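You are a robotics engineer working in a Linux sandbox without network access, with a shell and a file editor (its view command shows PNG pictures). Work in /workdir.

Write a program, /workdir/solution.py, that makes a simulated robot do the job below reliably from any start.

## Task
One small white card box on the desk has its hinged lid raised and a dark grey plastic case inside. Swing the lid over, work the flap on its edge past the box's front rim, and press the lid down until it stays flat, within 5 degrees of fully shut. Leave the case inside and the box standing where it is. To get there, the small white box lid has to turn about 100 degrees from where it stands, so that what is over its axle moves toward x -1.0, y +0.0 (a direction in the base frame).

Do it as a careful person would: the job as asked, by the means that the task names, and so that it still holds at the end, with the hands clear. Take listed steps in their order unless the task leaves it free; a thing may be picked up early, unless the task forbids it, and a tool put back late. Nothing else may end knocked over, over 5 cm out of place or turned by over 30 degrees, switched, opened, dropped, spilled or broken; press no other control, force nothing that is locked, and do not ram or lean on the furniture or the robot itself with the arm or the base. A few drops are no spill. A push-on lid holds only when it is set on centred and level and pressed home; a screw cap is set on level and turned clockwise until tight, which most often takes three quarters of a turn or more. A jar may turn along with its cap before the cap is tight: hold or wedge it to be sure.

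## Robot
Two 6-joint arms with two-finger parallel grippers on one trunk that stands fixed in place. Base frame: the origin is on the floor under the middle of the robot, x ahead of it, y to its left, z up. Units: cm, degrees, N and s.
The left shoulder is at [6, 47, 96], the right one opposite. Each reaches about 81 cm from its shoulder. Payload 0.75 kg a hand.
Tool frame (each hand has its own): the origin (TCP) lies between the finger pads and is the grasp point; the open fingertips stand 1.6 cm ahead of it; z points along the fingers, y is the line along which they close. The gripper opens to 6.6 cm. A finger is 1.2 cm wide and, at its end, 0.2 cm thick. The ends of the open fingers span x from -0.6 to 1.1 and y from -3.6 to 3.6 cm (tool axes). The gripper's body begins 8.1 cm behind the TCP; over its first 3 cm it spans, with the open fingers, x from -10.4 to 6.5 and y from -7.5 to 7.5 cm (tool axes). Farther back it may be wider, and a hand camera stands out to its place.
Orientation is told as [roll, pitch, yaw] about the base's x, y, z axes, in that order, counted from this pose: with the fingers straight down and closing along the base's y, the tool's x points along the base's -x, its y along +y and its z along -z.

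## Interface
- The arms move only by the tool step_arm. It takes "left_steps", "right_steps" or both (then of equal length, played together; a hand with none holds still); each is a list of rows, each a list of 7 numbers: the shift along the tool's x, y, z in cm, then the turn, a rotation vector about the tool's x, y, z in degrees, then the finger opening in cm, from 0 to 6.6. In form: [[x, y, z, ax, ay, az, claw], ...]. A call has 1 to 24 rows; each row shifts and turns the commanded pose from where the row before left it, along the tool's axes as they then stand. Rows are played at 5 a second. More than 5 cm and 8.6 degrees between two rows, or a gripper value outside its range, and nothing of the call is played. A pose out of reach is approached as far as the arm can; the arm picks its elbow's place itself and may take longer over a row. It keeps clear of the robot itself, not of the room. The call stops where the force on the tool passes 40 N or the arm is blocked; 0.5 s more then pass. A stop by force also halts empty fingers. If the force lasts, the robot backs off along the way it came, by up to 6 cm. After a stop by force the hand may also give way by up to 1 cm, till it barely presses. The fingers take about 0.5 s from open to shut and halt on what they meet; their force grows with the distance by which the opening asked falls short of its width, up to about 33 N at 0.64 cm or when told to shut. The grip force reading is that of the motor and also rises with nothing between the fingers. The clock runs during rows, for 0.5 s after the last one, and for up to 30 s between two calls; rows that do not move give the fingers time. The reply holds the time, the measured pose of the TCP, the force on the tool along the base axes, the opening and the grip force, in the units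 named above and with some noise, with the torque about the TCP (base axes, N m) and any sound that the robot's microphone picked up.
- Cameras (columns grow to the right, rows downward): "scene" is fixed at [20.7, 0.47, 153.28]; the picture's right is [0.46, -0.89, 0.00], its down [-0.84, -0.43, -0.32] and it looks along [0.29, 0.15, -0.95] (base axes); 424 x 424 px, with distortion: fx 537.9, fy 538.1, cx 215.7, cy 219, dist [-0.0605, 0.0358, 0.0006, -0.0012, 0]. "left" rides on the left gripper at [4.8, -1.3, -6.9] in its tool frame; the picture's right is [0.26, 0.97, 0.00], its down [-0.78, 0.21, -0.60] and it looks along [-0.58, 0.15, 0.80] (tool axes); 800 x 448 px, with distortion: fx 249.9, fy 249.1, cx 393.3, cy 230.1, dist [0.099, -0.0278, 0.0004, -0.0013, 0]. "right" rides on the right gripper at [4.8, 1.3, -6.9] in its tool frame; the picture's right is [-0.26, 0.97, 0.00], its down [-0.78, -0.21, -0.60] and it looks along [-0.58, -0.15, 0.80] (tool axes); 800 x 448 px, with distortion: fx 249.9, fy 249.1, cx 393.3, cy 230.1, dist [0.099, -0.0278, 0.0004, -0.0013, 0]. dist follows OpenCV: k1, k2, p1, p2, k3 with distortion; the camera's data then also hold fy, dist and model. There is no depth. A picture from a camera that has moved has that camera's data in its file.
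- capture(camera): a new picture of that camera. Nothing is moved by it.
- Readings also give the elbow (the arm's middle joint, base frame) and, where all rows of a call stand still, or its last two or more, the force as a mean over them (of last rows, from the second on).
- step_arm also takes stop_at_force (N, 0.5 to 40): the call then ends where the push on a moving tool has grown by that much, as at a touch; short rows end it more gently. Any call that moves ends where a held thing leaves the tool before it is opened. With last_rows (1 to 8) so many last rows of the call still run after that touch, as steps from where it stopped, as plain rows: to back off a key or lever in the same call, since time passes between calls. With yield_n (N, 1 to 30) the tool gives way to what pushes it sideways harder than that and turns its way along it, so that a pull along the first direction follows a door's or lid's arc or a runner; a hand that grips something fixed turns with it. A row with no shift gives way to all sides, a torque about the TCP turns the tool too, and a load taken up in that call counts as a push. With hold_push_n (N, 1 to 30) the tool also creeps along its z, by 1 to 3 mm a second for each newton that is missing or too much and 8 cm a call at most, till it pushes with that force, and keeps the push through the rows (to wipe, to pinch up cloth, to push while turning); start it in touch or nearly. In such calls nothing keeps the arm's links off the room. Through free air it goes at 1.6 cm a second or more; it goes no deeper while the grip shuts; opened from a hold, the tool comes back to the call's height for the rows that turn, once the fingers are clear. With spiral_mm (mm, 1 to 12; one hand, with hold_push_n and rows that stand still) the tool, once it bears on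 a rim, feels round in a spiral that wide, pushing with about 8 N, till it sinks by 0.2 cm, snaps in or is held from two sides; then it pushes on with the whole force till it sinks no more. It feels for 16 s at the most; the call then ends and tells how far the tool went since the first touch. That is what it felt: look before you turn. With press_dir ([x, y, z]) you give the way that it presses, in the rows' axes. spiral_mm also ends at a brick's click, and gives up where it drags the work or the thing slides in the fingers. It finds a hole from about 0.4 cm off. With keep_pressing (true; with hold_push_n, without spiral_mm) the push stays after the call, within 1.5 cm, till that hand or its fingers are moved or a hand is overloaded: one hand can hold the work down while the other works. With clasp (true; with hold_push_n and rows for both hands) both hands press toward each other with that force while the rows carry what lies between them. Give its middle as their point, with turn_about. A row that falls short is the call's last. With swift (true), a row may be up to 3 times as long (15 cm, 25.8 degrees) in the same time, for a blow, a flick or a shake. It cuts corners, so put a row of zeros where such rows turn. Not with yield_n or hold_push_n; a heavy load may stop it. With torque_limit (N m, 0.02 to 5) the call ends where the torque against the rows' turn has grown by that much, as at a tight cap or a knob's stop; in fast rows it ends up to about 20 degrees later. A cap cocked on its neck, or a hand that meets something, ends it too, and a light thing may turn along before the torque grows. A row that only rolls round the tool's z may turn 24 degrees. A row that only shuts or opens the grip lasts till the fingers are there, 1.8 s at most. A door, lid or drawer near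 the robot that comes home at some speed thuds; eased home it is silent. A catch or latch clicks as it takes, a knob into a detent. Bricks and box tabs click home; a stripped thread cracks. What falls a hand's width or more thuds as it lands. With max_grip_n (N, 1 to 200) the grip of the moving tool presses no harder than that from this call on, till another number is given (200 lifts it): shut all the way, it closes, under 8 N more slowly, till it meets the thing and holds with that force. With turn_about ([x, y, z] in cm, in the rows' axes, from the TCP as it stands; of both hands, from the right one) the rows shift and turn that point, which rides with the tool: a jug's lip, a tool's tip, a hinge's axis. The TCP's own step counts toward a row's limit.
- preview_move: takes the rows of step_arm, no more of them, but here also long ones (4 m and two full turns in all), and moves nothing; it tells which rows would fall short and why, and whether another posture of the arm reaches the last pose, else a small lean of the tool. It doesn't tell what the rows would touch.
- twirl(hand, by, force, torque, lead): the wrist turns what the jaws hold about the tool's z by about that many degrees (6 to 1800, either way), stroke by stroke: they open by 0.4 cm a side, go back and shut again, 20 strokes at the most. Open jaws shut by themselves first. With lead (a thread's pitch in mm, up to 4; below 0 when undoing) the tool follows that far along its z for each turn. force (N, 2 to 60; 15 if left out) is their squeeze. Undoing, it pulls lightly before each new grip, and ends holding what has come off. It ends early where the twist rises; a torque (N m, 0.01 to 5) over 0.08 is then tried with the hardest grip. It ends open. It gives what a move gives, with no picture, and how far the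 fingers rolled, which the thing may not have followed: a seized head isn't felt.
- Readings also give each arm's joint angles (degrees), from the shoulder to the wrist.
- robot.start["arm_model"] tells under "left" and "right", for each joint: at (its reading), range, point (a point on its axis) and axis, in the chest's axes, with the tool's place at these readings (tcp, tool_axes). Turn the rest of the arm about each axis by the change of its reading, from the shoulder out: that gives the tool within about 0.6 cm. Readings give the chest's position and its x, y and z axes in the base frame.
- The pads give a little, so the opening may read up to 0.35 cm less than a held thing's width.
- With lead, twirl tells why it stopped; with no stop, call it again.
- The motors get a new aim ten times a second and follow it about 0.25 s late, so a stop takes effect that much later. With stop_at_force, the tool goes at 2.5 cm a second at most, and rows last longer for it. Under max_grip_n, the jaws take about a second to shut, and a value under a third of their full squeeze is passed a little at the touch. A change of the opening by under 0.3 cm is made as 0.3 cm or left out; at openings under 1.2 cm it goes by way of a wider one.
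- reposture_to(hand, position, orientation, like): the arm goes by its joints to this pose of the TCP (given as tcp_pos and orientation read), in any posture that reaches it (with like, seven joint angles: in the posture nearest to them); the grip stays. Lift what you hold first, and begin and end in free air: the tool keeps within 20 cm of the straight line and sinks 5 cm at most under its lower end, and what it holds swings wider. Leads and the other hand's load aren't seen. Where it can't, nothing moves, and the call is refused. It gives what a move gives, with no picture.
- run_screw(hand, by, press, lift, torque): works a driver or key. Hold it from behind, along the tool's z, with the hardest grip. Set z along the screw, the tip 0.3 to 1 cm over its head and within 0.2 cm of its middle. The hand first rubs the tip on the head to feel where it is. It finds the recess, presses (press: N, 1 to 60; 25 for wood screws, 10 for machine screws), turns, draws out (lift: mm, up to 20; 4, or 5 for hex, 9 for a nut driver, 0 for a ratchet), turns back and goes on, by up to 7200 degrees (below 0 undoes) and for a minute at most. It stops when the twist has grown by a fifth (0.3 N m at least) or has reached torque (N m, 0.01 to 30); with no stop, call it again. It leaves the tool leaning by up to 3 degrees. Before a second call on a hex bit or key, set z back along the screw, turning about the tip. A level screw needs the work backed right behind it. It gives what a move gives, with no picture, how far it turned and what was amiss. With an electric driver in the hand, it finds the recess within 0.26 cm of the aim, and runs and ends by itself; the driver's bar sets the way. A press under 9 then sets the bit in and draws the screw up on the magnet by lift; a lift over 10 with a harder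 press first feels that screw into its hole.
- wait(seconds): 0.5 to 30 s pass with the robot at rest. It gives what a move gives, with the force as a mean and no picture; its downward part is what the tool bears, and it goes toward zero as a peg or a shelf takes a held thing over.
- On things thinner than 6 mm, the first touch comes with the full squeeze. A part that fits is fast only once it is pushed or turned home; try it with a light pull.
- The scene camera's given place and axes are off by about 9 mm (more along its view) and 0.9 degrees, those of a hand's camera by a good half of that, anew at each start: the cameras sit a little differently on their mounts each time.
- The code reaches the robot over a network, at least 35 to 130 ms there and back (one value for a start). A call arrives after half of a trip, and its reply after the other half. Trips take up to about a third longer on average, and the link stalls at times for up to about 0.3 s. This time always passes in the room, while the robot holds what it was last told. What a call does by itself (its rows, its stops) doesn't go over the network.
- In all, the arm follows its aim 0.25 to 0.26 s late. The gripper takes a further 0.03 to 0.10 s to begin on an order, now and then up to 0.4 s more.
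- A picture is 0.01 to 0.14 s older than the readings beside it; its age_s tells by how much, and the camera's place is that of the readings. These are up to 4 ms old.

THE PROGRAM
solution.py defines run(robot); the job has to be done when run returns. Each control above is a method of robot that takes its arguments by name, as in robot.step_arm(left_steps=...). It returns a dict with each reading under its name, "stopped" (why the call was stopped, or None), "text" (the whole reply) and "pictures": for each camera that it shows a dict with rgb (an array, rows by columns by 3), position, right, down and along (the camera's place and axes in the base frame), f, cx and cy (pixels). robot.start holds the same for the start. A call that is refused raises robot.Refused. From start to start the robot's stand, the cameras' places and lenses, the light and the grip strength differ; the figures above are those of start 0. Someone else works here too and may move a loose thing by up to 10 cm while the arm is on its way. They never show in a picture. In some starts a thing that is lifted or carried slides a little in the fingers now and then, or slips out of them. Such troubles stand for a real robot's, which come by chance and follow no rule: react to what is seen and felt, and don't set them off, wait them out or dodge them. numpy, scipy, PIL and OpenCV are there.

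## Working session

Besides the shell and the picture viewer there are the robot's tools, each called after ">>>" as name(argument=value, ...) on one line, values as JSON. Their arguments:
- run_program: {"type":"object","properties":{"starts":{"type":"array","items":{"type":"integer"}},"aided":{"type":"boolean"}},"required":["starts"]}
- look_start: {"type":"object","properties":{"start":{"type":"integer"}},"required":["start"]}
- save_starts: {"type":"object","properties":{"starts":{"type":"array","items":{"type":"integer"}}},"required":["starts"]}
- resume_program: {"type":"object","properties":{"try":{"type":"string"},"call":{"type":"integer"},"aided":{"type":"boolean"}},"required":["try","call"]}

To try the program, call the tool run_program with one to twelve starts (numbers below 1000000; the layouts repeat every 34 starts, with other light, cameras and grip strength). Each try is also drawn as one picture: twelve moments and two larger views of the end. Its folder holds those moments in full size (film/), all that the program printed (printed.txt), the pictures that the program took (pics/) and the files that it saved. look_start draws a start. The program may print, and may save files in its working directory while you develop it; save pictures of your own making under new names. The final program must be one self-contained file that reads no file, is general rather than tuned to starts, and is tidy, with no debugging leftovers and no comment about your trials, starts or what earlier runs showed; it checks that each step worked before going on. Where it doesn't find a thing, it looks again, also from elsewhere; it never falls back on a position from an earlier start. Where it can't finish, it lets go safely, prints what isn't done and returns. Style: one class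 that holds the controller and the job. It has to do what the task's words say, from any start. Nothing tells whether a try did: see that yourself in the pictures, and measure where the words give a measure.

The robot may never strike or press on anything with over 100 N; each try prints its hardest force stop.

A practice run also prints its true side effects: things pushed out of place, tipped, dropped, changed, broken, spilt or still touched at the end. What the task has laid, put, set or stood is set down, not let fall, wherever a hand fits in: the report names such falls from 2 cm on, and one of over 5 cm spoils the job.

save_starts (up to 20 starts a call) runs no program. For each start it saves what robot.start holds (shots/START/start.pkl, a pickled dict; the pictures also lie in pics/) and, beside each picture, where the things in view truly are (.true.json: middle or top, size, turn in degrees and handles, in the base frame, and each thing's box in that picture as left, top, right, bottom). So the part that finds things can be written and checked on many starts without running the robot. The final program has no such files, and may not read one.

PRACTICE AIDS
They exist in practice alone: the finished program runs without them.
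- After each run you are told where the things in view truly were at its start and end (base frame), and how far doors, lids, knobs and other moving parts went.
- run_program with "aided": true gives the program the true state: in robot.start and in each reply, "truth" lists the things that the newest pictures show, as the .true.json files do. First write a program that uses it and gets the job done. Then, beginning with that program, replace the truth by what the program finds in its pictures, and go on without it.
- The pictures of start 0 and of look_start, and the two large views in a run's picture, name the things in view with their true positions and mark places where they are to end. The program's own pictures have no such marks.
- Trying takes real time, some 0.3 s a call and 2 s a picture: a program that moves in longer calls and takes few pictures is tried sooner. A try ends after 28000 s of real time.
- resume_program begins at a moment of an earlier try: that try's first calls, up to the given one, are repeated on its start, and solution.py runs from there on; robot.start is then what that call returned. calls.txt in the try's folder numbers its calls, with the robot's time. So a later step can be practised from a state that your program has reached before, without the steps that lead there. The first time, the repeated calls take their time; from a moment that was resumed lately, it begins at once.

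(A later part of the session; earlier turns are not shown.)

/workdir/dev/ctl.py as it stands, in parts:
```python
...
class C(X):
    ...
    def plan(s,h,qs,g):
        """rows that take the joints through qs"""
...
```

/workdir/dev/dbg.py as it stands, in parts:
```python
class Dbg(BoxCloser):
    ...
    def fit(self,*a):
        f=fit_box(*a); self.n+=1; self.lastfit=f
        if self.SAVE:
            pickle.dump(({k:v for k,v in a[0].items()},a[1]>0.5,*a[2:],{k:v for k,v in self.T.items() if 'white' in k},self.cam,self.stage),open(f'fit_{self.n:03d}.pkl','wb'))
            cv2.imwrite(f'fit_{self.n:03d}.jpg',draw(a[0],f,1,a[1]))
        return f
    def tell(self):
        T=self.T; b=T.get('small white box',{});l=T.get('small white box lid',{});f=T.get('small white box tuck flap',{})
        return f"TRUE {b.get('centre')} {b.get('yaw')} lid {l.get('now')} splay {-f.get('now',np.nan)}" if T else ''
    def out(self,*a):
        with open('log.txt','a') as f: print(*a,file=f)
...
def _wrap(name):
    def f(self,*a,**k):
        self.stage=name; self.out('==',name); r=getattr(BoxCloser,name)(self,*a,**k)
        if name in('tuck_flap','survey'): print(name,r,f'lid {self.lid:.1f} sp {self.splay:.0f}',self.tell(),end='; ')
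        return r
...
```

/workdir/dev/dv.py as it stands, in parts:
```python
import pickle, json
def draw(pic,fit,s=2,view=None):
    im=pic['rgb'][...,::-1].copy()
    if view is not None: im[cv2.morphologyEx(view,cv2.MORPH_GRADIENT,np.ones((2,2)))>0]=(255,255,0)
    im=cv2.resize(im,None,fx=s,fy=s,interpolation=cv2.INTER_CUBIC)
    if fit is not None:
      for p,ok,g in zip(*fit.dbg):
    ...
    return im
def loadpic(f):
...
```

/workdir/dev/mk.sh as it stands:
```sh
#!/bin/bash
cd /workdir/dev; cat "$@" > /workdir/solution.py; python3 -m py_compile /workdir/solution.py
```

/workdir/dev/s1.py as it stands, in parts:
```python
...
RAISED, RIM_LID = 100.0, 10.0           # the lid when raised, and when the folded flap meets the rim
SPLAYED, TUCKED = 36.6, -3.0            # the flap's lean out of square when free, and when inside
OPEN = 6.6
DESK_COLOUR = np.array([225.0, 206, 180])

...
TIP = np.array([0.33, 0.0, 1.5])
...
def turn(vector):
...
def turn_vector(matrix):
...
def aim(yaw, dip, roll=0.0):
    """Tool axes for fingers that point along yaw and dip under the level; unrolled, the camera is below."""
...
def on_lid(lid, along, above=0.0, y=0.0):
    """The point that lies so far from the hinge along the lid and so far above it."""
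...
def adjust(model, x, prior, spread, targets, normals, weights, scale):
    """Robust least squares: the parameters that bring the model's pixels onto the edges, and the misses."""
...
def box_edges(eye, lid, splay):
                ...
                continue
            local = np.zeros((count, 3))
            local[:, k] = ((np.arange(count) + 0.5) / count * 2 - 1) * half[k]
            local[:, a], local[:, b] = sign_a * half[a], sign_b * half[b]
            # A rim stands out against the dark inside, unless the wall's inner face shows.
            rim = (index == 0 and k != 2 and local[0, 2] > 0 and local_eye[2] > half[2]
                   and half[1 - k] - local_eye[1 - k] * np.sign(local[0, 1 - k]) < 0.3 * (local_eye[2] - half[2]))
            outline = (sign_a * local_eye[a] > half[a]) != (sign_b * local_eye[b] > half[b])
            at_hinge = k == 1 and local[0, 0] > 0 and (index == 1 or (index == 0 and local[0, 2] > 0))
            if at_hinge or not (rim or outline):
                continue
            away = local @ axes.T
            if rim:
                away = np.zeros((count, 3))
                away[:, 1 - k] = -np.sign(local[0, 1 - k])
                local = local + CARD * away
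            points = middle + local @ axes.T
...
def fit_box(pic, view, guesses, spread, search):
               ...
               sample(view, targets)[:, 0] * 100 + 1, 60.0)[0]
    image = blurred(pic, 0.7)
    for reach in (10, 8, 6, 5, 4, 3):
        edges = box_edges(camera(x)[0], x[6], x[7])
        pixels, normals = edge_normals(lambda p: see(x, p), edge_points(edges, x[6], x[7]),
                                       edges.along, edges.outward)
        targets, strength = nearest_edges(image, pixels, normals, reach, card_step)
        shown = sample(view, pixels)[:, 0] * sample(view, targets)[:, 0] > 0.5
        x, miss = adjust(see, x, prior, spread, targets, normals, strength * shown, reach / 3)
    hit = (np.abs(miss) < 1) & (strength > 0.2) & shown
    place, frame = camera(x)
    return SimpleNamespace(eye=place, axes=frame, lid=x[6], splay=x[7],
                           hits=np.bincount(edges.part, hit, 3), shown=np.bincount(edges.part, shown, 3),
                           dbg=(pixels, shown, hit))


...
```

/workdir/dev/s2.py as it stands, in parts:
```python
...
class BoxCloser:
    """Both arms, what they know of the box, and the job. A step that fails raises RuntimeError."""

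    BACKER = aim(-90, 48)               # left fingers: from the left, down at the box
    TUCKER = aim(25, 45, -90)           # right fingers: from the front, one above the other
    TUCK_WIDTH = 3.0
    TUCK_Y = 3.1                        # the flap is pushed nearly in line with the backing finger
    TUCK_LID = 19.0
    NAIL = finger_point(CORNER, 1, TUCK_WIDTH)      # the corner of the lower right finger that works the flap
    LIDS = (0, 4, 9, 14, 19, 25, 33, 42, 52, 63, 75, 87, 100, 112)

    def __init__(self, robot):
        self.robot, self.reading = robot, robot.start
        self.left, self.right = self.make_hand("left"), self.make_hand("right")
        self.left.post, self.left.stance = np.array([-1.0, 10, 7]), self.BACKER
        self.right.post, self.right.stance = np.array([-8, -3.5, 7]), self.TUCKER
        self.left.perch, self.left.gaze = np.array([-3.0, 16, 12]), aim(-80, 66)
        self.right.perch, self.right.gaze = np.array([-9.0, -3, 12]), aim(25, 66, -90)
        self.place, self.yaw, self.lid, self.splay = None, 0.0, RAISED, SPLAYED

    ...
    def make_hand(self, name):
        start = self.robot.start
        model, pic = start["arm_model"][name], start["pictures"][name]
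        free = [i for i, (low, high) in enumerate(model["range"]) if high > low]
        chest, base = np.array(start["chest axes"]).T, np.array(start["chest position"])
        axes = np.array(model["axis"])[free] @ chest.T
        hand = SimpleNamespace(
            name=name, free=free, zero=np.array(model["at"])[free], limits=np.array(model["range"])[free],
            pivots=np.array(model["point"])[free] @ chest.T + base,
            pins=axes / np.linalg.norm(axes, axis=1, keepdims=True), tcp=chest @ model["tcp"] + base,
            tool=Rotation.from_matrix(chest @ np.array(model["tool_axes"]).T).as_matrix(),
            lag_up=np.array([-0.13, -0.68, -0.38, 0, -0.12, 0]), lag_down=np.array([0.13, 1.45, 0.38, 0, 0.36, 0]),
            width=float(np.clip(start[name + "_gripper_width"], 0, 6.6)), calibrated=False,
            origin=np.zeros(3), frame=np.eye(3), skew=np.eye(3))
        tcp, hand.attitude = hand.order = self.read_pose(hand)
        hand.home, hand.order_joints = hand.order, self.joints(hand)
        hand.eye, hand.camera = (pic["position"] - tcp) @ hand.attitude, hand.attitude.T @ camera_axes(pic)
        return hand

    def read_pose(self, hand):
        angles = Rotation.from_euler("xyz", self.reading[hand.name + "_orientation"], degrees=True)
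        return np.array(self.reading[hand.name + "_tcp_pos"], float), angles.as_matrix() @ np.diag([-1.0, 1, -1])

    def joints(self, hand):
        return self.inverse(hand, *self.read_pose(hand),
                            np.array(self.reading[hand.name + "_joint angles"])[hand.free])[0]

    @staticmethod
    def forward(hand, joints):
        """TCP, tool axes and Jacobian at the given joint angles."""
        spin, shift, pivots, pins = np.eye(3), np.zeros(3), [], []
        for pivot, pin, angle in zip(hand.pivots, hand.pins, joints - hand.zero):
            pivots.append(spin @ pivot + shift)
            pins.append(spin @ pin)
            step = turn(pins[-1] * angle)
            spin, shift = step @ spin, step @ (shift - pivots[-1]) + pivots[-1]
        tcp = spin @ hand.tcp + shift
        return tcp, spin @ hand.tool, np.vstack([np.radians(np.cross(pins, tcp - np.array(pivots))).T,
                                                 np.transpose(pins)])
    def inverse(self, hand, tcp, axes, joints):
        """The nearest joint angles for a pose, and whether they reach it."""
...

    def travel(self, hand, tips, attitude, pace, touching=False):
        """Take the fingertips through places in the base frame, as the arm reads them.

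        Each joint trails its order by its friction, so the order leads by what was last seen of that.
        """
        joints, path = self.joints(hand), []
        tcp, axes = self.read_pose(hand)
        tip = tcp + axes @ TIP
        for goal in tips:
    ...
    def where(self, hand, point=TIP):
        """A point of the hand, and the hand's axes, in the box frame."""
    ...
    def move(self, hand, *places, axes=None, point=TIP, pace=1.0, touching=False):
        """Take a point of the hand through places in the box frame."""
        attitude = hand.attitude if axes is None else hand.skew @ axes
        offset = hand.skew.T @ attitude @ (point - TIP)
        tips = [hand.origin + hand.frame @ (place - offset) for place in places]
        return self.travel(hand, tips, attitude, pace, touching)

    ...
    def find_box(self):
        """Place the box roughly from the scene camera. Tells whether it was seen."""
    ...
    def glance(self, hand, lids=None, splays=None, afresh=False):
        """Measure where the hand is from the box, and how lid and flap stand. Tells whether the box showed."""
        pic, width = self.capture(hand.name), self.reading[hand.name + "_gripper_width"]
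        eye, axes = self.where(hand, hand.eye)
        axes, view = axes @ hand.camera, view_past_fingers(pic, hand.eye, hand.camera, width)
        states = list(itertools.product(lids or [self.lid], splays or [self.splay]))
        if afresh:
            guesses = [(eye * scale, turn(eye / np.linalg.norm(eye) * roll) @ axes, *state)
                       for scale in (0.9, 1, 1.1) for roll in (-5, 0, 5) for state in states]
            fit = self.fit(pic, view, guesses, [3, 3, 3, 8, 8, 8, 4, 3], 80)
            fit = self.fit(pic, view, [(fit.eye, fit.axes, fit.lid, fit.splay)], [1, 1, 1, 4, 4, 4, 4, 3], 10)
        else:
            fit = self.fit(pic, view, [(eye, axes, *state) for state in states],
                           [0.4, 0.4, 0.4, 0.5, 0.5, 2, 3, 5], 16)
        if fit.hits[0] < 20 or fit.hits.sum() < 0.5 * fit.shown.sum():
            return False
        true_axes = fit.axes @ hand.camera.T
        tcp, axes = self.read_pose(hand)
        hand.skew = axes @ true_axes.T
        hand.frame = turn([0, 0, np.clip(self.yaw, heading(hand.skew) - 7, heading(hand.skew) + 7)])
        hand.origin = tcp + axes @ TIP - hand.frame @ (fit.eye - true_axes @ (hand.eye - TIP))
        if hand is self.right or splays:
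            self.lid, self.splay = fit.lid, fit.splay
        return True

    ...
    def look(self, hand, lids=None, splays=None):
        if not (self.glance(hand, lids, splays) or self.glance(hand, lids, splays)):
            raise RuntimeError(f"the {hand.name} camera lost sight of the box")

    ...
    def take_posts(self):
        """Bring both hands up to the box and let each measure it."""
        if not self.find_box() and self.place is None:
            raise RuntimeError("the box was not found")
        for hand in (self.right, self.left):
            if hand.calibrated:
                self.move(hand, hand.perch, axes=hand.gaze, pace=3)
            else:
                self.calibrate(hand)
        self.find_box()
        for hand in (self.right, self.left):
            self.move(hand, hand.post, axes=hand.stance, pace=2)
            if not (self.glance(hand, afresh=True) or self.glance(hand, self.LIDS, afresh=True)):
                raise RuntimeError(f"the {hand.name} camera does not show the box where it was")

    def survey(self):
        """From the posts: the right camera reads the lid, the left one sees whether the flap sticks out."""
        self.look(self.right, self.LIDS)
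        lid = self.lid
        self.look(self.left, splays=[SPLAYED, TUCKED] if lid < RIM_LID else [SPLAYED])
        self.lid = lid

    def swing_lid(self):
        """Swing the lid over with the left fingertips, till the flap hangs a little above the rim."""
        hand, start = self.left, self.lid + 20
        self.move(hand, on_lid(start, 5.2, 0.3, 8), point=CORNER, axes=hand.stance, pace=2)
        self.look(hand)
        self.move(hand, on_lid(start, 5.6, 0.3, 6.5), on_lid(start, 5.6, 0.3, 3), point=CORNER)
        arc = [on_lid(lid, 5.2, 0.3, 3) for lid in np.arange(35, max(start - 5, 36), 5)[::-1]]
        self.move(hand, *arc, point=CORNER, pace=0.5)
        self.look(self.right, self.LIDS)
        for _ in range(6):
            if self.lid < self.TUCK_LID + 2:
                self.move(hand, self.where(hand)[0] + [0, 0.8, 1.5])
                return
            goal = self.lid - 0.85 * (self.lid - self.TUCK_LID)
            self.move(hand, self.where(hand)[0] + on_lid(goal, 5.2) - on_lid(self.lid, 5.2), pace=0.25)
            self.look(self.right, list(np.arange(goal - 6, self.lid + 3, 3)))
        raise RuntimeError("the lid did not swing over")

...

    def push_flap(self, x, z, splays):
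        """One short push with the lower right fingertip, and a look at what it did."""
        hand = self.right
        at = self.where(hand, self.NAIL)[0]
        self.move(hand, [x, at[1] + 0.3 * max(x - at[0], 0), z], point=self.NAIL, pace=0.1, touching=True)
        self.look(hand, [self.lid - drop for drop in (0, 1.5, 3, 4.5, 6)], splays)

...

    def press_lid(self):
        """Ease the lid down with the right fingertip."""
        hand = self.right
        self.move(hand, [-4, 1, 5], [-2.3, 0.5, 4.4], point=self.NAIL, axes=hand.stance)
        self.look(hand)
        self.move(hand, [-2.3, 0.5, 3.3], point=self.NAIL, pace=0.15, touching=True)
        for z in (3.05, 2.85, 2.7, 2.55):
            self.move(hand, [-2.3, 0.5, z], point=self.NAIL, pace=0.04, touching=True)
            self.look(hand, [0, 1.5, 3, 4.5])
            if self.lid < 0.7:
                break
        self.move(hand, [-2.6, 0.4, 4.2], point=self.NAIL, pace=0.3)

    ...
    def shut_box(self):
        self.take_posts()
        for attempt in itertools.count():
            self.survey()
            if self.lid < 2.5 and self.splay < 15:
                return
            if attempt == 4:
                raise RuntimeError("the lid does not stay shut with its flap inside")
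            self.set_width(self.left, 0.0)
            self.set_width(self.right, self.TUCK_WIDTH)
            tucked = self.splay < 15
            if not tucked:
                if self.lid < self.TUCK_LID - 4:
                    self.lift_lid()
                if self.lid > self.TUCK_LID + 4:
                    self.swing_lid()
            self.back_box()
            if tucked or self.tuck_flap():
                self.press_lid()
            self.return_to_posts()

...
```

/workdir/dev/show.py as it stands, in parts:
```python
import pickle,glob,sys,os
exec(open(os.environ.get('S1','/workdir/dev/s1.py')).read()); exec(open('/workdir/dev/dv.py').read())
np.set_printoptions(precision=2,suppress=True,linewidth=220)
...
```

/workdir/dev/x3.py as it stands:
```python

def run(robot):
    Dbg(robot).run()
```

View /tmp/m.png

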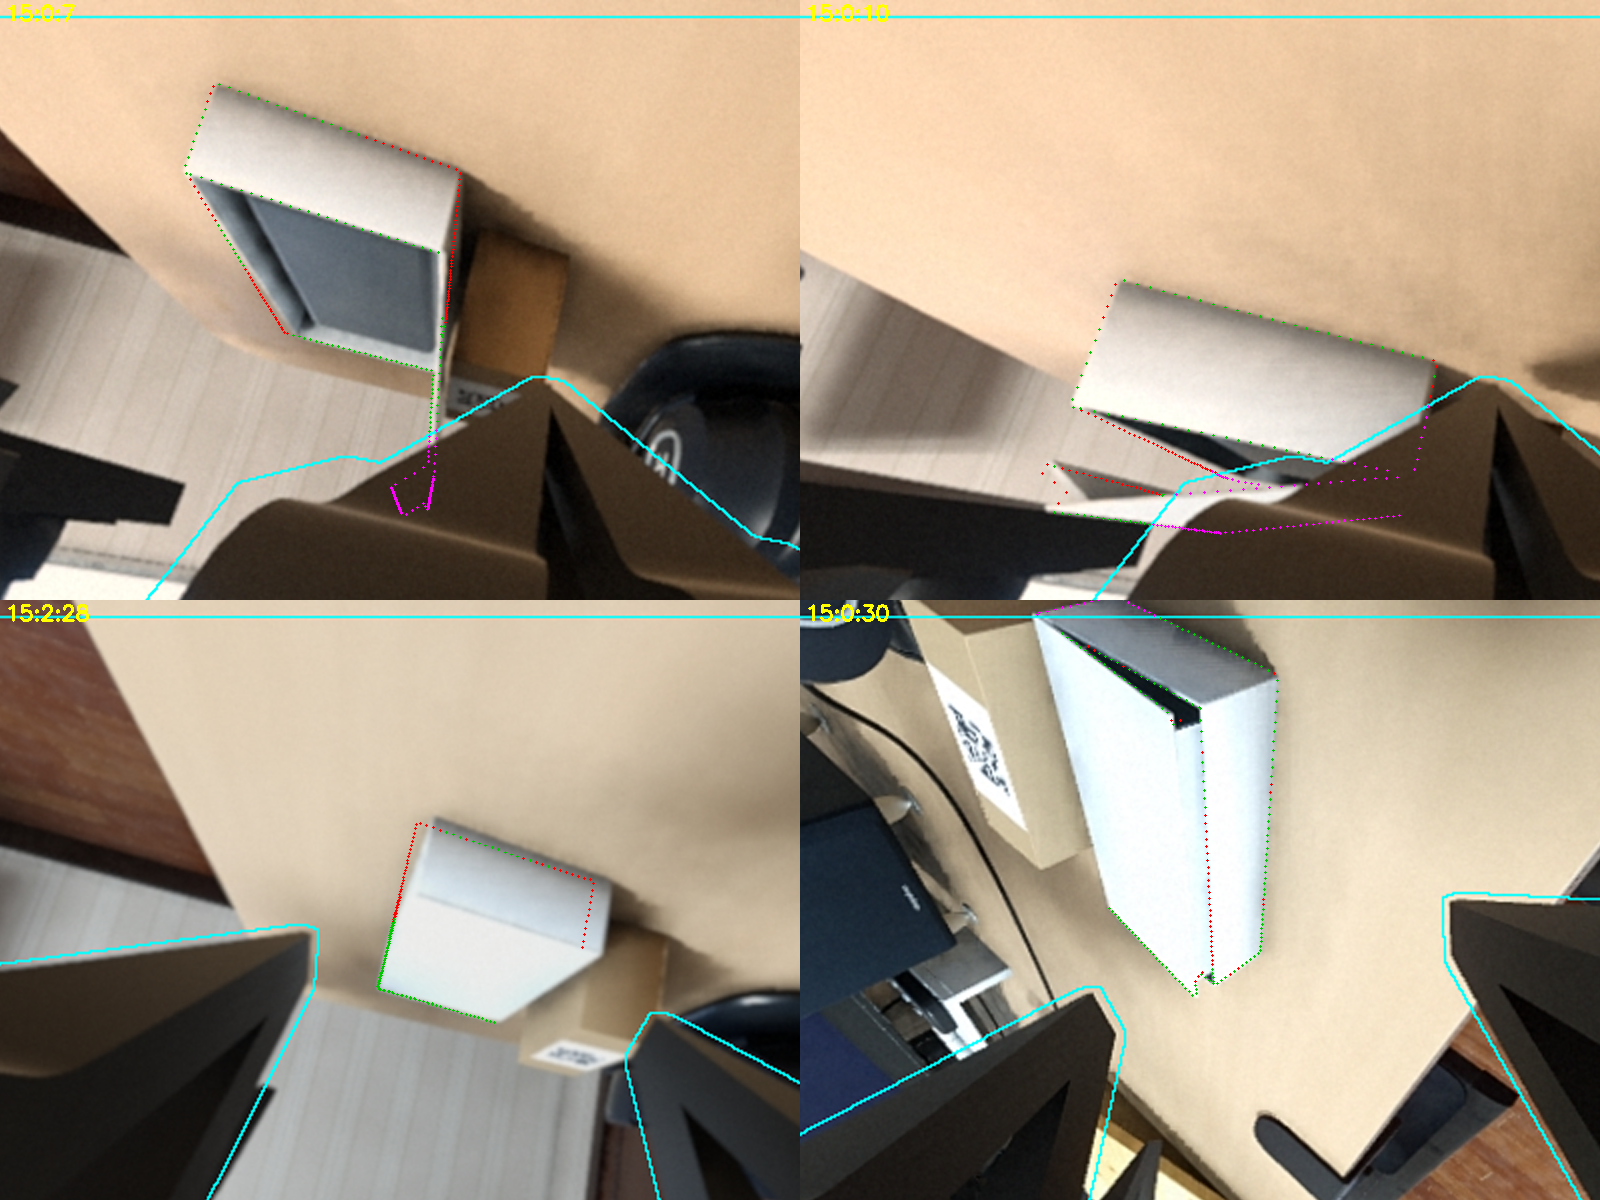

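```bash
cd /workdir && export OMP_NUM_THREADS=1 OPENBLAS_NUM_THREADS=1; python3 - <<'EOF'
s=open('/workdir/dev/s1.py').read()
s=s.replace("at_hinge = k == 1 and local[0, 0] > 0 and (index == 1 or (index == 0 and local[0, 2] > 0))",
"at_hinge = k == 1 and local[0, 0] > 0 and (lid > 45 if index == 1 else index == 0 and local[0, 2] > 0)")
open('/workdir/dev/s1_b.py','w').write(s)
EOF
S1=dev/s1_b.py python3 dev/rp2.py runs/015_start* 2>/dev/null;  S1=dev/s1_b.py python3 dev/show.py 15:0:30 15:1:24 15:2:27 15:3:40
```

```text
left   back_box     n= 19 lid err  1.51 ± 2.11 max 6.7 | splay  -0.2 ± 5.0 max 10 | tray share mean 0.71 min 0.57 all min 0.48  minhits 56 015_start2/fit_012 015_start0/fit_010
left   survey       n= 13 lid err -0.41 ± 0.55 max 1.5 | splay   1.6 ± 8.1 max 28 | tray share mean 0.91 min 0.74 all min 0.89  minhits 46 015_start2/fit_037 015_start2/fit_028
left   swing_lid    n=  4 lid err -0.47 ± 0.66 max 1.4 | splay  -1.9 ± 1.3 max 4 | tray share mean 0.72 min 0.51 all min 0.58  minhits 93 015_start0/fit_007 015_start0/fit_007
left   take_posts   n= 11 lid err -0.38 ± 0.48 max 1.6 | splay  -9.3 ± 13.2 max 37 | tray share mean 0.84 min 0.35 all min 0.72  minhits 25 015_start2/fit_035 015_start2/fit_035
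right  lift_lid     n=  8 lid err  0.22 ± 0.23 max 0.7 | splay  10.6 ± 14.7 max 30 | tray share mean 0.93 min 0.73 all min 0.91  minhits 24 015_start2/fit_031 015_start1/fit_038
right  press_lid    n=  8 lid err  0.85 ± 0.23 max 1.3 | splay  -1.7 ± 2.4 max 5 | tray share mean 1.00 min 0.96 all min 0.96  minhits 26 015_start0/fit_034 015_start0/fit_034
right  survey       n= 13 lid err  0.23 ± 0.66 max 1.9 | splay  -8.8 ± 12.1 max 36 | tray share mean 0.93 min 0.73 all min 0.80  minhits 82 015_start1/fit_005 015_start0/fit_030
right  swing_lid    n= 10 lid err  0.41 ± 0.17 max 0.8 | splay  -3.7 ± 2.8 max 9 | tray share mean 0.97 min 0.90 all min 0.81  minhits 93 015_start1/fit_008 015_start1/fit_008
right  take_posts   n= 11 lid err  0.05 ± 0.94 max 2.7 | splay  -9.3 ± 13.1 max 36 | tray share mean 0.94 min 0.76 all min 0.77  minhits 89 015_start1/fit_002 015_start0/fit_027
right  tuck_flap    n= 39 lid err  0.28 ± 0.59 max 2.1 | splay  -2.6 ± 8.8 max 40 | tray share mean 0.94 min 0.44 all min 0.65  minhits 15 015_start1/fit_030 015_start1/fit_030
15:0:30 survey lid 8.5 splay -20 [99. 91.  1.] [136.  96.   5.] true 7.5 4.7
15:1:24 tuck_flap lid 16.2 splay 35 [50. 52. 22.] [53. 52. 22.] true 15.7 -33.9
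15:2:27 survey lid 0.8 splay -5 [87. 70.  0.] [91. 70.  0.] true -0.0 -0.2
15:3:40 tuck_flap lid 12.7 splay 9 [29. 51. 22.] [29. 53. 22.] true 12.2 -10.5
```

View /tmp/m.png

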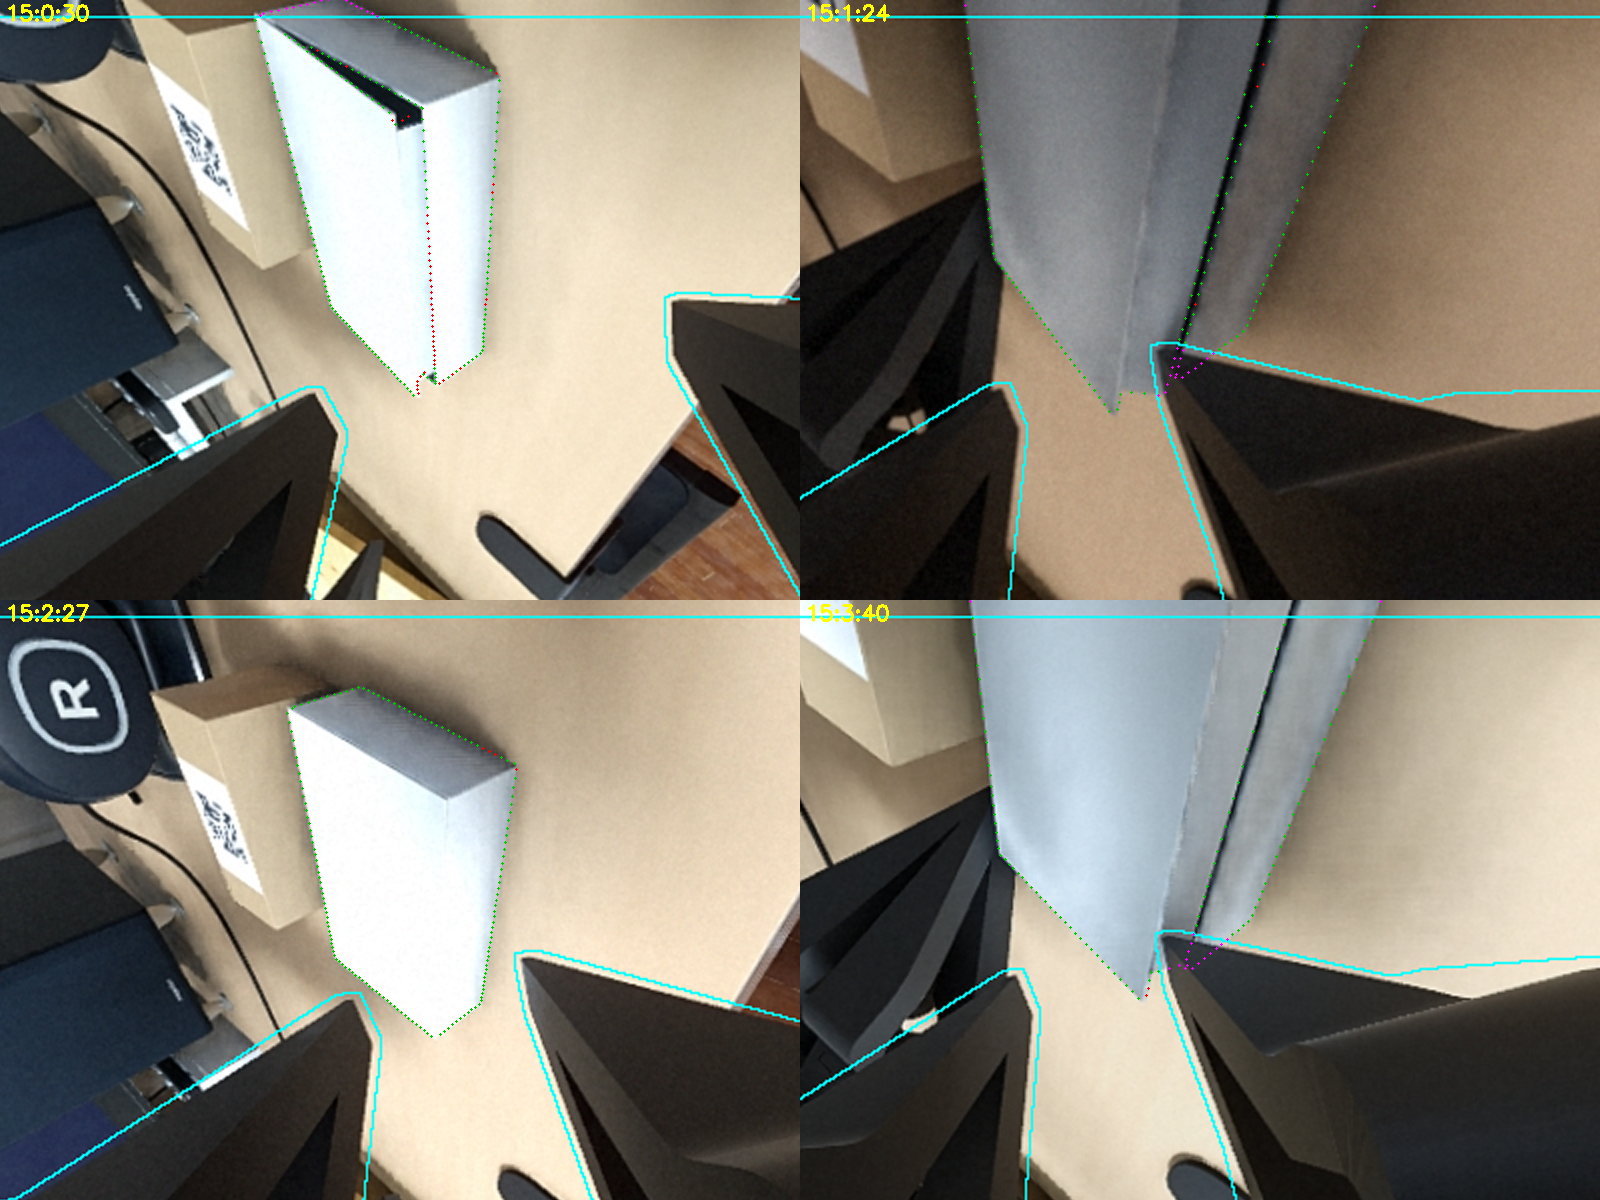

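```bash
cd /workdir/dev && cp s1_b.py s1.py && python3 - <<'EOF'
s=open('s1.py').read()
s=s.replace("""        x, miss = adjust(see, x, prior, spread, targets, normals, strength * shown, reach / 3)
""","""        x, miss = adjust(see, x, prior, spread, targets, normals, strength * shown, reach / 3)
        x[7] = np.clip(x[7], *SPLAY_RANGE)
""")
s=s.replace("OPEN = 6.6\n","SPLAY_RANGE = (-20.0, 40.0)\nOPEN = 6.6\n")
open('s1.py','w').write(s)
s=open('s2.py').read()
a=s.index("    def travel("); b=s.index("    @staticmethod\n    def rows_to")
s=s[:a]+'''    def plan(self, hand, joints, tips, attitude, pace):
        """Joint angles along each straight leg of the fingertips' way."""
        tcp, axes, _ = self.forward(hand, joints)
        tip, legs = tcp + axes @ TIP, []
        for goal in tips:
            twist = turn_vector(axes.T @ attitude)
            count = int(max(np.linalg.norm(goal - tip) / pace, np.linalg.norm(twist) / 6)) + 1
            legs.append([])
            for share in np.arange(1, count + 1) / count:
                frame = axes @ turn(twist * share)
                joints, reached = self.inverse(hand, tip + (goal - tip) * share - frame @ TIP, frame, joints)
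                if not reached:
                    raise RuntimeError(f"the {hand.name} hand does not reach its place")
                legs[-1].append(joints)
            tip, axes = goal, attitude
        return legs

    def travel(self, hand, tips, attitude, pace, touching=False):
        """Take the fingertips through places in the base frame, as the arm reads them, `pace` cm a row.

        Each joint trails its order by its friction, so the order leads by what was last seen of that,
        and the slack is taken up before a joint turns back. A move in touch keeps the push it has.
        """
        joints = start = hand.goal if touching else self.joints(hand)
        rows = []
        for leg in self.plan(hand, joints, tips, attitude, pace):
            for k, angles in enumerate(leg):
                turned = (leg[min(k + 3, len(leg) - 1)] - joints) * hand.sense < (-0.25 if touching else -0.1)
                hand.sense = np.where(turned, -hand.sense, hand.sense)
                lag = np.where(hand.sense > 0, hand.lag_up, hand.lag_down)
                if turned[1:3].any() and pace <= 1:
                    for _ in range(2):
                        rows += self.rows_to(hand, np.where(turned, joints - lag, hand.order_joints))
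                moves = turned | ((angles - joints) * hand.sense > 0)
                joints = np.where(moves, angles, joints)
                rows += self.rows_to(hand, np.where(moves, joints - lag, hand.order_joints))
        hand.attitude, hand.goal = attitude, joints
        for first in range(0, len(rows), 24):
            self.reading = self.robot.step_arm(**{hand.name + "_steps": rows[first:first + 24]})
            if self.reading["stopped"]:
                hand.order = self.read_pose(hand)
                hand.order_joints = hand.goal = self.joints(hand)
                raise RuntimeError(f"the {hand.name} arm was stopped ({self.reading['stopped']})")
        if not touching:
            seen = self.joints(hand) - hand.order_joints
            for lag, side in ((hand.lag_up, 1), (hand.lag_down, -1)):
                lag += ((hand.sense == side) & (joints != start)) * self.LEARNING * np.clip(seen - lag, -0.6, 0.6)

'''+s[b:]
s=s.replace('''    @staticmethod
    def rows_to(hand, tcp, axes):
        (start, frame), hand.order = hand.order, (tcp, axes)
''','''    def rows_to(self, hand, joints):
        """The rows that take a hand's order on to the pose of these joint angles."""
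        (start, frame), (tcp, axes, _) = hand.order, self.forward(hand, joints)
        hand.order, hand.order_joints = (tcp, axes), joints
''')
s=s.replace('''            lag_up=np.array([-0.13, -0.68, -0.38, 0, -0.12, 0]), lag_down=np.array([0.13, 1.45, 0.38, 0, 0.36, 0]),
''','''            lag_up=np.array([-0.17, -0.55, -0.65, 0, 0.05, 0]), lag_down=np.array([0.1, 2.0, 0.35, 0, 0.45, 0]),
            sense=np.ones(6),
''')
s=s.replace("hand.home, hand.order_joints = hand.order, self.joints(hand)","hand.home, hand.order_joints = hand.order, self.joints(hand)\n        hand.goal = hand.order_joints")
s=s.replace("        return self.travel(hand, tips, attitude, pace, touching)","        self.travel(hand, tips, attitude, pace, touching)")
s=s.replace("TUCKER = aim(25, 45, -90) ","TUCKER = aim(30, 38, -90) ").replace("TUCK_LID = 19.0","TUCK_LID = 21.0\n    LEARNING = np.array([0.3, 0.6, 0.3, 0, 0.3, 0])")
s=s.replace("np.array([-8, -3.5, 7]), self.TUCKER","np.array([-8, -3.5, 6.5]), self.TUCKER")
s=s.replace('''        if fit.hits[0] < 20 or fit.hits.sum() < 0.5 * fit.shown.sum():
            return False
''','''        if fit.hits[0] < 20 or max(fit.hits[0] / fit.shown[0], fit.hits.sum() / fit.shown.sum() - 0.1) < 0.5:
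            return False
''')
s=s.replace("if not (self.glance(hand, lids, splays) or self.glance(hand, lids, splays)):","if not (self.glance(hand, lids, splays) or self.glance(hand, lids, splays, afresh=True)):")
a=s.index("        self.find_box()\n        for hand in (self.right, self.left):\n            self.move(hand, hand.post"); b=s.index("    def swing_lid")
s=s[:a]+'''        self.find_box()
        for hand in (self.right, self.left):
            self.move(hand, hand.post + [0, 0, 1.5], axes=hand.stance, pace=2)
            self.lock(hand)
            self.move(hand, hand.post, axes=hand.stance)

    def lock(self, hand, splays=None):
        if not (self.glance(hand, None, splays, True) or self.glance(hand, self.LIDS, splays, True)):
            raise RuntimeError(f"the {hand.name} camera does not show the box where it was")

    def survey(self):
        """From the posts: the right camera reads the lid, the left one sees whether the flap sticks out."""
        self.lock(self.right)
        self.look(self.right, self.LIDS)
        lid = self.lid
        self.lock(self.left, [SPLAYED, TUCKED] if lid < RIM_LID + 0.5 else [SPLAYED])
        self.lid = lid

'''+s[b:]
a=s.index("    def push_flap"); b=s.index("    def press_lid")
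s=s[:a]+'''    def push_flap(self, lid, along, above, splays):
        """One short push with the lower right fingertip, and a look at what it did."""
        self.move(self.right, on_lid(lid, along, above, self.TUCK_Y), point=self.NAIL, pace=0.08, touching=True)
        self.look(self.right, [self.lid + change for change in (1.5, 0, -1.5, -3, -4.5, -6)], splays)

    def tuck_flap(self):
        """Fold the flap past square well above the rim, then draw it down behind the rim."""
        hand = self.right
        self.move(hand, [-5.5, 0.5, 5.5], point=self.NAIL, axes=hand.stance)
        self.look(hand, list(range(9, 30, 3)), [SPLAYED])
        if self.lid < 14.5:
            return False
        lid = max(self.lid, 18.5)
        for along, y in ((7.6, -0.7), (6.65, -0.15)):
            self.move(hand, on_lid(lid, along, -0.65, self.TUCK_Y + y), point=self.NAIL, pace=0.5)
            self.look(hand)
        self.push_flap(lid, 6.15, -0.75, [15, 22, 29, 36])
        for along in np.arange(5.85, 5.4, -0.07):
            self.push_flap(lid, along, -0.78, [-16, -8, 0, 8, 16])
            if self.splay < -9:
                break
        else:
            lid = 0
        while self.lid > 6 and on_lid(lid, along, -0.78)[2] > 2.9:
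            lid -= min(3, (on_lid(lid, along, -0.78)[2] - 2.82) * 10)
            self.push_flap(lid, along, -0.78, [-18, -12, -6])
        self.move(hand, self.where(hand, self.NAIL)[0] + [-1, -0.3, 0.3], point=self.NAIL, pace=0.2)
        self.look(hand, splays=[TUCKED, SPLAYED])
        return self.lid < RIM_LID and self.splay < 15

'''+s[b:]
s=s.replace("if self.lid < 2.5 and self.splay < 15:","if self.lid < 2.2:")
s=s.replace("if self.lid < 0.7:","if self.lid < 1.2:")
open('s2.py','w').write(s)
s=open('dbg.py').read()
s=s.replace("self.stage=name; self.out('==',name); r=getattr(BoxCloser,name)(self,*a,**k)\n        if name in('tuck_flap','survey'): print(name,r,f'lid {self.lid:.1f} sp {self.splay:.0f}',self.tell(),end='; ')",
"self.stage=name; self.out('==',name); r=getattr(BoxCloser,name)(self,*a,**k)\n        if name in('tuck_flap','survey','lift_lid','swing_lid'): print(name[:5],'' if r is None else r,f'{self.lid:.1f}/{self.splay:.0f}',self.T and '(%s/%s)'%(self.T.get('small white box lid',{}).get('now'),self.T.get('small white box tuck flap',{}).get('now')) or '',end='; ')")
open('dbg.py','w').write(s)
EOF
./mk.sh s1.py s2.py dv.py dbg.py x3.py
```

```text
(no output)
```

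>>> run_program(starts=[0,1,3], aided=true)

```text
start 0: the program ran to its end; ended at 311 s after 255 calls; force stops 0; side effects: none; picture: runs/016_start0/film.png
truly, at the start (base frame, cm): small white box lid middle [54.0, 6.1, 76.4], turned to 99.6 degrees (shut 0.0, open 150.0); small white box tuck flap middle [54.1, 6.1, 79.5], turned to -36.6 degrees (shut -40.0, open 20.0); board case middle [50.5, 6.0, 72.0], turned -90.0 degrees; small white box middle [50.4, 6.0, 71.9], turned -90.0 degrees; brown camera box middle [55.5, 5.1, 73.0], turned -91.0 degrees; brown camera box lid middle [57.0, 5.1, 73.0], turned to -0.0 degrees (shut 0.0, open 150.0); desk crank middle [40.7, 9.6, 60.2], turned to -0.0 degrees (shut 0.0, open 14400.0); headphones middle [69.6, -3.9, 74.4], turned -90.0 degrees; right ear cup middle [66.7, 3.1, 75.6], turned to 0.0 degrees (shut 0.0, open 25.0); computer mouse middle [45.8, 35.5, 59.0], turned -77.0 degrees; left ear cup middle [72.5, 3.1, 75.6], turned to -0.0 degrees (shut 0.0, open -25.0); mouse mat middle [48.9, 35.4, 56.9], turned -90.0 degrees; headphone pouch middle [74.5, 0.8, 71.2], turned -90.0 degrees
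truly, at the end (base frame, cm): small white box lid middle [52.7, 5.8, 74.7], turned to 27.8 degrees (shut 0.0, open 150.0); small white box tuck flap middle [49.9, 4.9, 75.8], turned to -36.8 degrees (shut -40.0, open 20.0); board case middle [52.5, 5.7, 72.0], turned -72.0 degrees; small white box middle [52.4, 5.7, 71.9], turned -72.0 degrees; brown camera box middle [57.3, 5.4, 73.0], turned -73.0 degrees; brown camera box lid middle [58.8, 5.9, 73.0], turned to -0.0 degrees (shut 0.0, open 150.0); desk crank middle [40.7, 9.6, 60.2], turned to -0.0 degrees (shut 0.0, open 14400.0); right ear cup middle [66.7, 3.1, 75.6], turned to 0.0 degrees (shut 0.0, open 25.0); headphones middle [69.6, -3.9, 74.4], turned -90.0 degrees; computer mouse middle [45.8, 35.5, 59.0], turned -77.0 degrees; left ear cup middle [72.5, 3.1, 75.6], turned to -0.0 degrees (shut 0.0, open -25.0); mouse mat middle [48.9, 35.4, 56.9], turned -90.0 degrees
truly, parts that move: small white box lid turns from 0 (shut) to 150 (open) degrees: 99.6 at the start, 9.7 to 99.6 on the way, 27.8 at the end; small white box tuck flap turns from -40 (shut) to 20 (open) degrees: -36.6 at the start, -37.3 to 19.6 on the way, -36.8 at the end; brown camera box lid turns from 0 (shut) to 150 (open) degrees: -0 at the start, -0 to -0 on the way, -0 at the end; desk crank turns from 0 (shut) to 14400 (open) degrees: -0 at the start, -0 to -0 on the way, -0 at the end; right ear cup turns from 0 (shut) to 25 (open) degrees: 0 at the start, 0 to 0 on the way, 0 at the end; left ear cup turns from 0 (shut) to -25 (open) degrees: -0 at the start, -0 to -0 on the way, -0 at the end; right key slides from 0 (shut) to 4 (open) mm: -0 at the start, -0 to -0 on the way, -0 at the end; Up key slides from 0 (shut) to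 4 (open) mm: -0 at the start, -0 to -0 on the way, -0 at the end
surve  100.0/35 (99.6/-36.6); swing  20.4/37 (20.3/-36.9); tuck_ False 12.1/-2 (21.8/-36.8); surve  22.1/35 (21.8/-36.8); tuck_ False 18.3/37 (28.2/-37.3); surve  26.7/37 (28.2/-37.3); swing  19.1/40 (20.7/-37.3); tuck_ False 17.2/37 (25.7/-36.8); surve  25.6/37 (25.7/-36.8); swing  22.6/37 (23.3/-36.8); tuck_ False 17.1/37 (27.9/-36.8); surve  27.1/37 (27.9/-36.8); Drawing back: the lid does not stay shut with its flap inside.
Drawing back: the right hand does not reach its place.
surve  24.3/37 (27.9/-36.8); tuck_ False 9.6/37 (27.9/-36.8); Drawing back: the right hand does not reach its place.
Not done: the box is not known to be shut, as the right hand does not reach its place.

start 1: the program ran to its end; ended at 275 s after 236 calls; force stops 0; side effects: none; picture: runs/016_start1/film.png
truly, at the start (base frame, cm): small white box lid middle [49.0, -3.9, 76.4], turned to 99.6 degrees (shut 0.0, open 150.0); small white box tuck flap middle [49.1, -3.9, 79.5], turned to -36.6 degrees (shut -40.0, open 20.0); brown camera box middle [50.5, -4.9, 73.0], turned -91.0 degrees; board case middle [45.5, -4.0, 72.0], turned -90.0 degrees; brown camera box lid middle [52.0, -4.9, 73.0], turned to -0.0 degrees (shut 0.0, open 150.0); small white box middle [45.4, -4.0, 71.9], turned -90.0 degrees; headphones middle [64.6, -13.9, 74.4], turned -90.0 degrees; right ear cup middle [61.7, -6.9, 75.6], turned to 0.0 degrees (shut 0.0, open 25.0); left ear cup middle [67.5, -6.9, 75.6], turned to -0.0 degrees (shut 0.0, open -25.0); headphone pouch middle [69.5, -9.2, 71.2], turned -90.0 degrees; desk crank middle [35.7, -0.4, 60.2], turned to -0.0 degrees (shut 0.0, open 14400.0)
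truly, at the end (base frame, cm): small white box lid middle [46.7, -3.7, 73.3], turned to -0.0 degrees (shut 0.0, open 150.0); brown camera box middle [51.5, -4.8, 73.0], turned -90.0 degrees; brown camera box lid middle [53.0, -4.8, 73.0], turned to -0.0 degrees (shut 0.0, open 150.0); small white box middle [46.7, -3.7, 71.9], turned -89.0 degrees; headphones middle [64.6, -13.9, 74.4], turned -90.0 degrees; right ear cup middle [61.7, -6.9, 75.6], turned to 0.0 degrees (shut 0.0, open 25.0); left ear cup middle [67.5, -6.9, 75.6], turned to -0.0 degrees (shut 0.0, open -25.0); headphone pouch middle [69.5, -9.2, 71.2], turned -90.0 degrees; desk crank middle [35.7, -0.4, 60.2], turned to -0.0 degrees (shut 0.0, open 14400.0)
truly, parts that move: small white box lid turns from 0 (shut) to 150 (open) degrees: 99.6 at the start, -0 to 99.6 on the way, -0 at the end; small white box tuck flap turns from -40 (shut) to 20 (open) degrees: -36.6 at the start, -36.9 to 20 on the way, -0.2 at the end; brown camera box lid turns from 0 (shut) to 150 (open) degrees: -0 at the start, -0 to -0 on the way, -0 at the end; right ear cup turns from 0 (shut) to 25 (open) degrees: 0 at the start, 0 to 0 on the way, 0 at the end; left ear cup turns from 0 (shut) to -25 (open) degrees: -0 at the start, -0 to -0 on the way, -0 at the end; desk crank turns from 0 (shut) to 14400 (open) degrees: -0 at the start, -0 to -0 on the way, -0 at the end; right key slides from 0 (shut) to 4 (open) mm: -0 at the start, -0 to -0 on the way, -0 at the end; Up key slides from 0 (shut) to 4 (open) mm: -0 at the start, -0 to -0 on the way, -0 at the end
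surve  100.1/36 (99.6/-36.6); swing  21.2/37 (21.0/-36.9); Drawing back: the left camera lost sight of the box.
surve  21.2/38 (21.0/-36.9); tuck_ False 10.5/37 (26.4/-36.8); surve  26.6/38 (26.4/-36.8); swing  20.7/38 (20.6/-36.8); tuck_ False 14.3/37 (23.9/-36.8); surve  23.6/39 (23.4/-36.8); tuck_ False 12.2/-1 (21.4/-36.8); surve  22.0/37 (21.4/-36.8); tuck_ True 6.7/-4 (6.6/4.4); surve  -0.1/-3 (-0.0/None); The box is shut: its flap is inside and its lid within 0.1 degrees of flat.

start 3: the program ran to its end; ended at 224 s after 213 calls; force stops 0; side effects: none; picture: runs/016_start3/film.png
truly, at the start (base frame, cm): small white box lid middle [54.0, 6.1, 76.4], turned to 99.6 degrees (shut 0.0, open 150.0); small white box tuck flap middle [54.1, 6.1, 79.5], turned to -36.6 degrees (shut -40.0, open 20.0); board case middle [50.5, 6.0, 72.0], turned -90.0 degrees; small white box middle [50.4, 6.0, 71.9], turned -90.0 degrees; brown camera box lid middle [57.0, 5.1, 73.0], turned to -0.0 degrees (shut 0.0, open 150.0); headphones middle [69.6, -3.9, 74.4], turned -90.0 degrees; right ear cup middle [66.7, 3.1, 75.6], turned to 0.0 degrees (shut 0.0, open 25.0); desk crank middle [40.7, 9.6, 60.2], turned to -0.0 degrees (shut 0.0, open 14400.0); left ear cup middle [72.5, 3.1, 75.6], turned to -0.0 degrees (shut 0.0, open -25.0); computer mouse middle [45.8, 35.5, 59.0], turned -77.0 degrees; headphone pouch middle [74.5, 0.8, 71.2], turned -90.0 degrees
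truly, at the end (base frame, cm): small white box lid middle [52.3, 5.7, 73.3], turned to -0.0 degrees (shut 0.0, open 150.0); small white box middle [52.3, 5.7, 71.9], turned -75.0 degrees; brown camera box middle [57.1, 5.3, 73.0], turned -75.0 degrees; brown camera box lid middle [58.6, 5.7, 73.0], turned to -0.0 degrees (shut 0.0, open 150.0); headphones middle [69.6, -3.9, 74.4], turned -90.0 degrees; right ear cup middle [66.7, 3.1, 75.6], turned to 0.0 degrees (shut 0.0, open 25.0); desk crank middle [40.7, 9.6, 60.2], turned to -0.0 degrees (shut 0.0, open 14400.0); left ear cup middle [72.5, 3.1, 75.6], turned to -0.0 degrees (shut 0.0, open -25.0); computer mouse middle [45.8, 35.5, 59.0], turned -77.0 degrees
truly, parts that move: small white box lid turns from 0 (shut) to 150 (open) degrees: 99.6 at the start, -0 to 99.6 on the way, -0 at the end; small white box tuck flap turns from -40 (shut) to 20 (open) degrees: -36.6 at the start, -36.9 to 20 on the way, -0.2 at the end; brown camera box lid turns from 0 (shut) to 150 (open) degrees: -0 at the start, -0 to -0 on the way, -0 at the end; right ear cup turns from 0 (shut) to 25 (open) degrees: 0 at the start, 0 to 0 on the way, 0 at the end; desk crank turns from 0 (shut) to 14400 (open) degrees: -0 at the start, -0 to -0 on the way, -0 at the end; left ear cup turns from 0 (shut) to -25 (open) degrees: -0 at the start, -0 to -0 on the way, -0 at the end; right key slides from 0 (shut) to 4 (open) mm: -0 at the start, -0 to -0 on the way, -0 at the end; down key slides from 0 (shut) to 4 (open) mm: -0 at the start, -0 to -0 on the way, -0 at the end
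surve  100.2/36 (99.6/-36.6); swing  21.3/37 (20.9/-36.9); tuck_ False 24.3/37 (23.9/-36.8); surve  23.7/36 (23.4/-36.8); tuck_ False 11.6/-2 (25.5/-36.8); surve  25.7/34 (25.5/-36.8); swing  21.9/34 (22.8/-36.8); tuck_ False 20.0/6 (20.1/-36.8); surve  18.7/36 (20.1/-36.8); tuck_ True 8.6/-5 (8.3/4.9); surve  0.1/-3 (-0.0/-0.2); The box is shut: its flap is inside and its lid within 0.1 degrees of flat.
```

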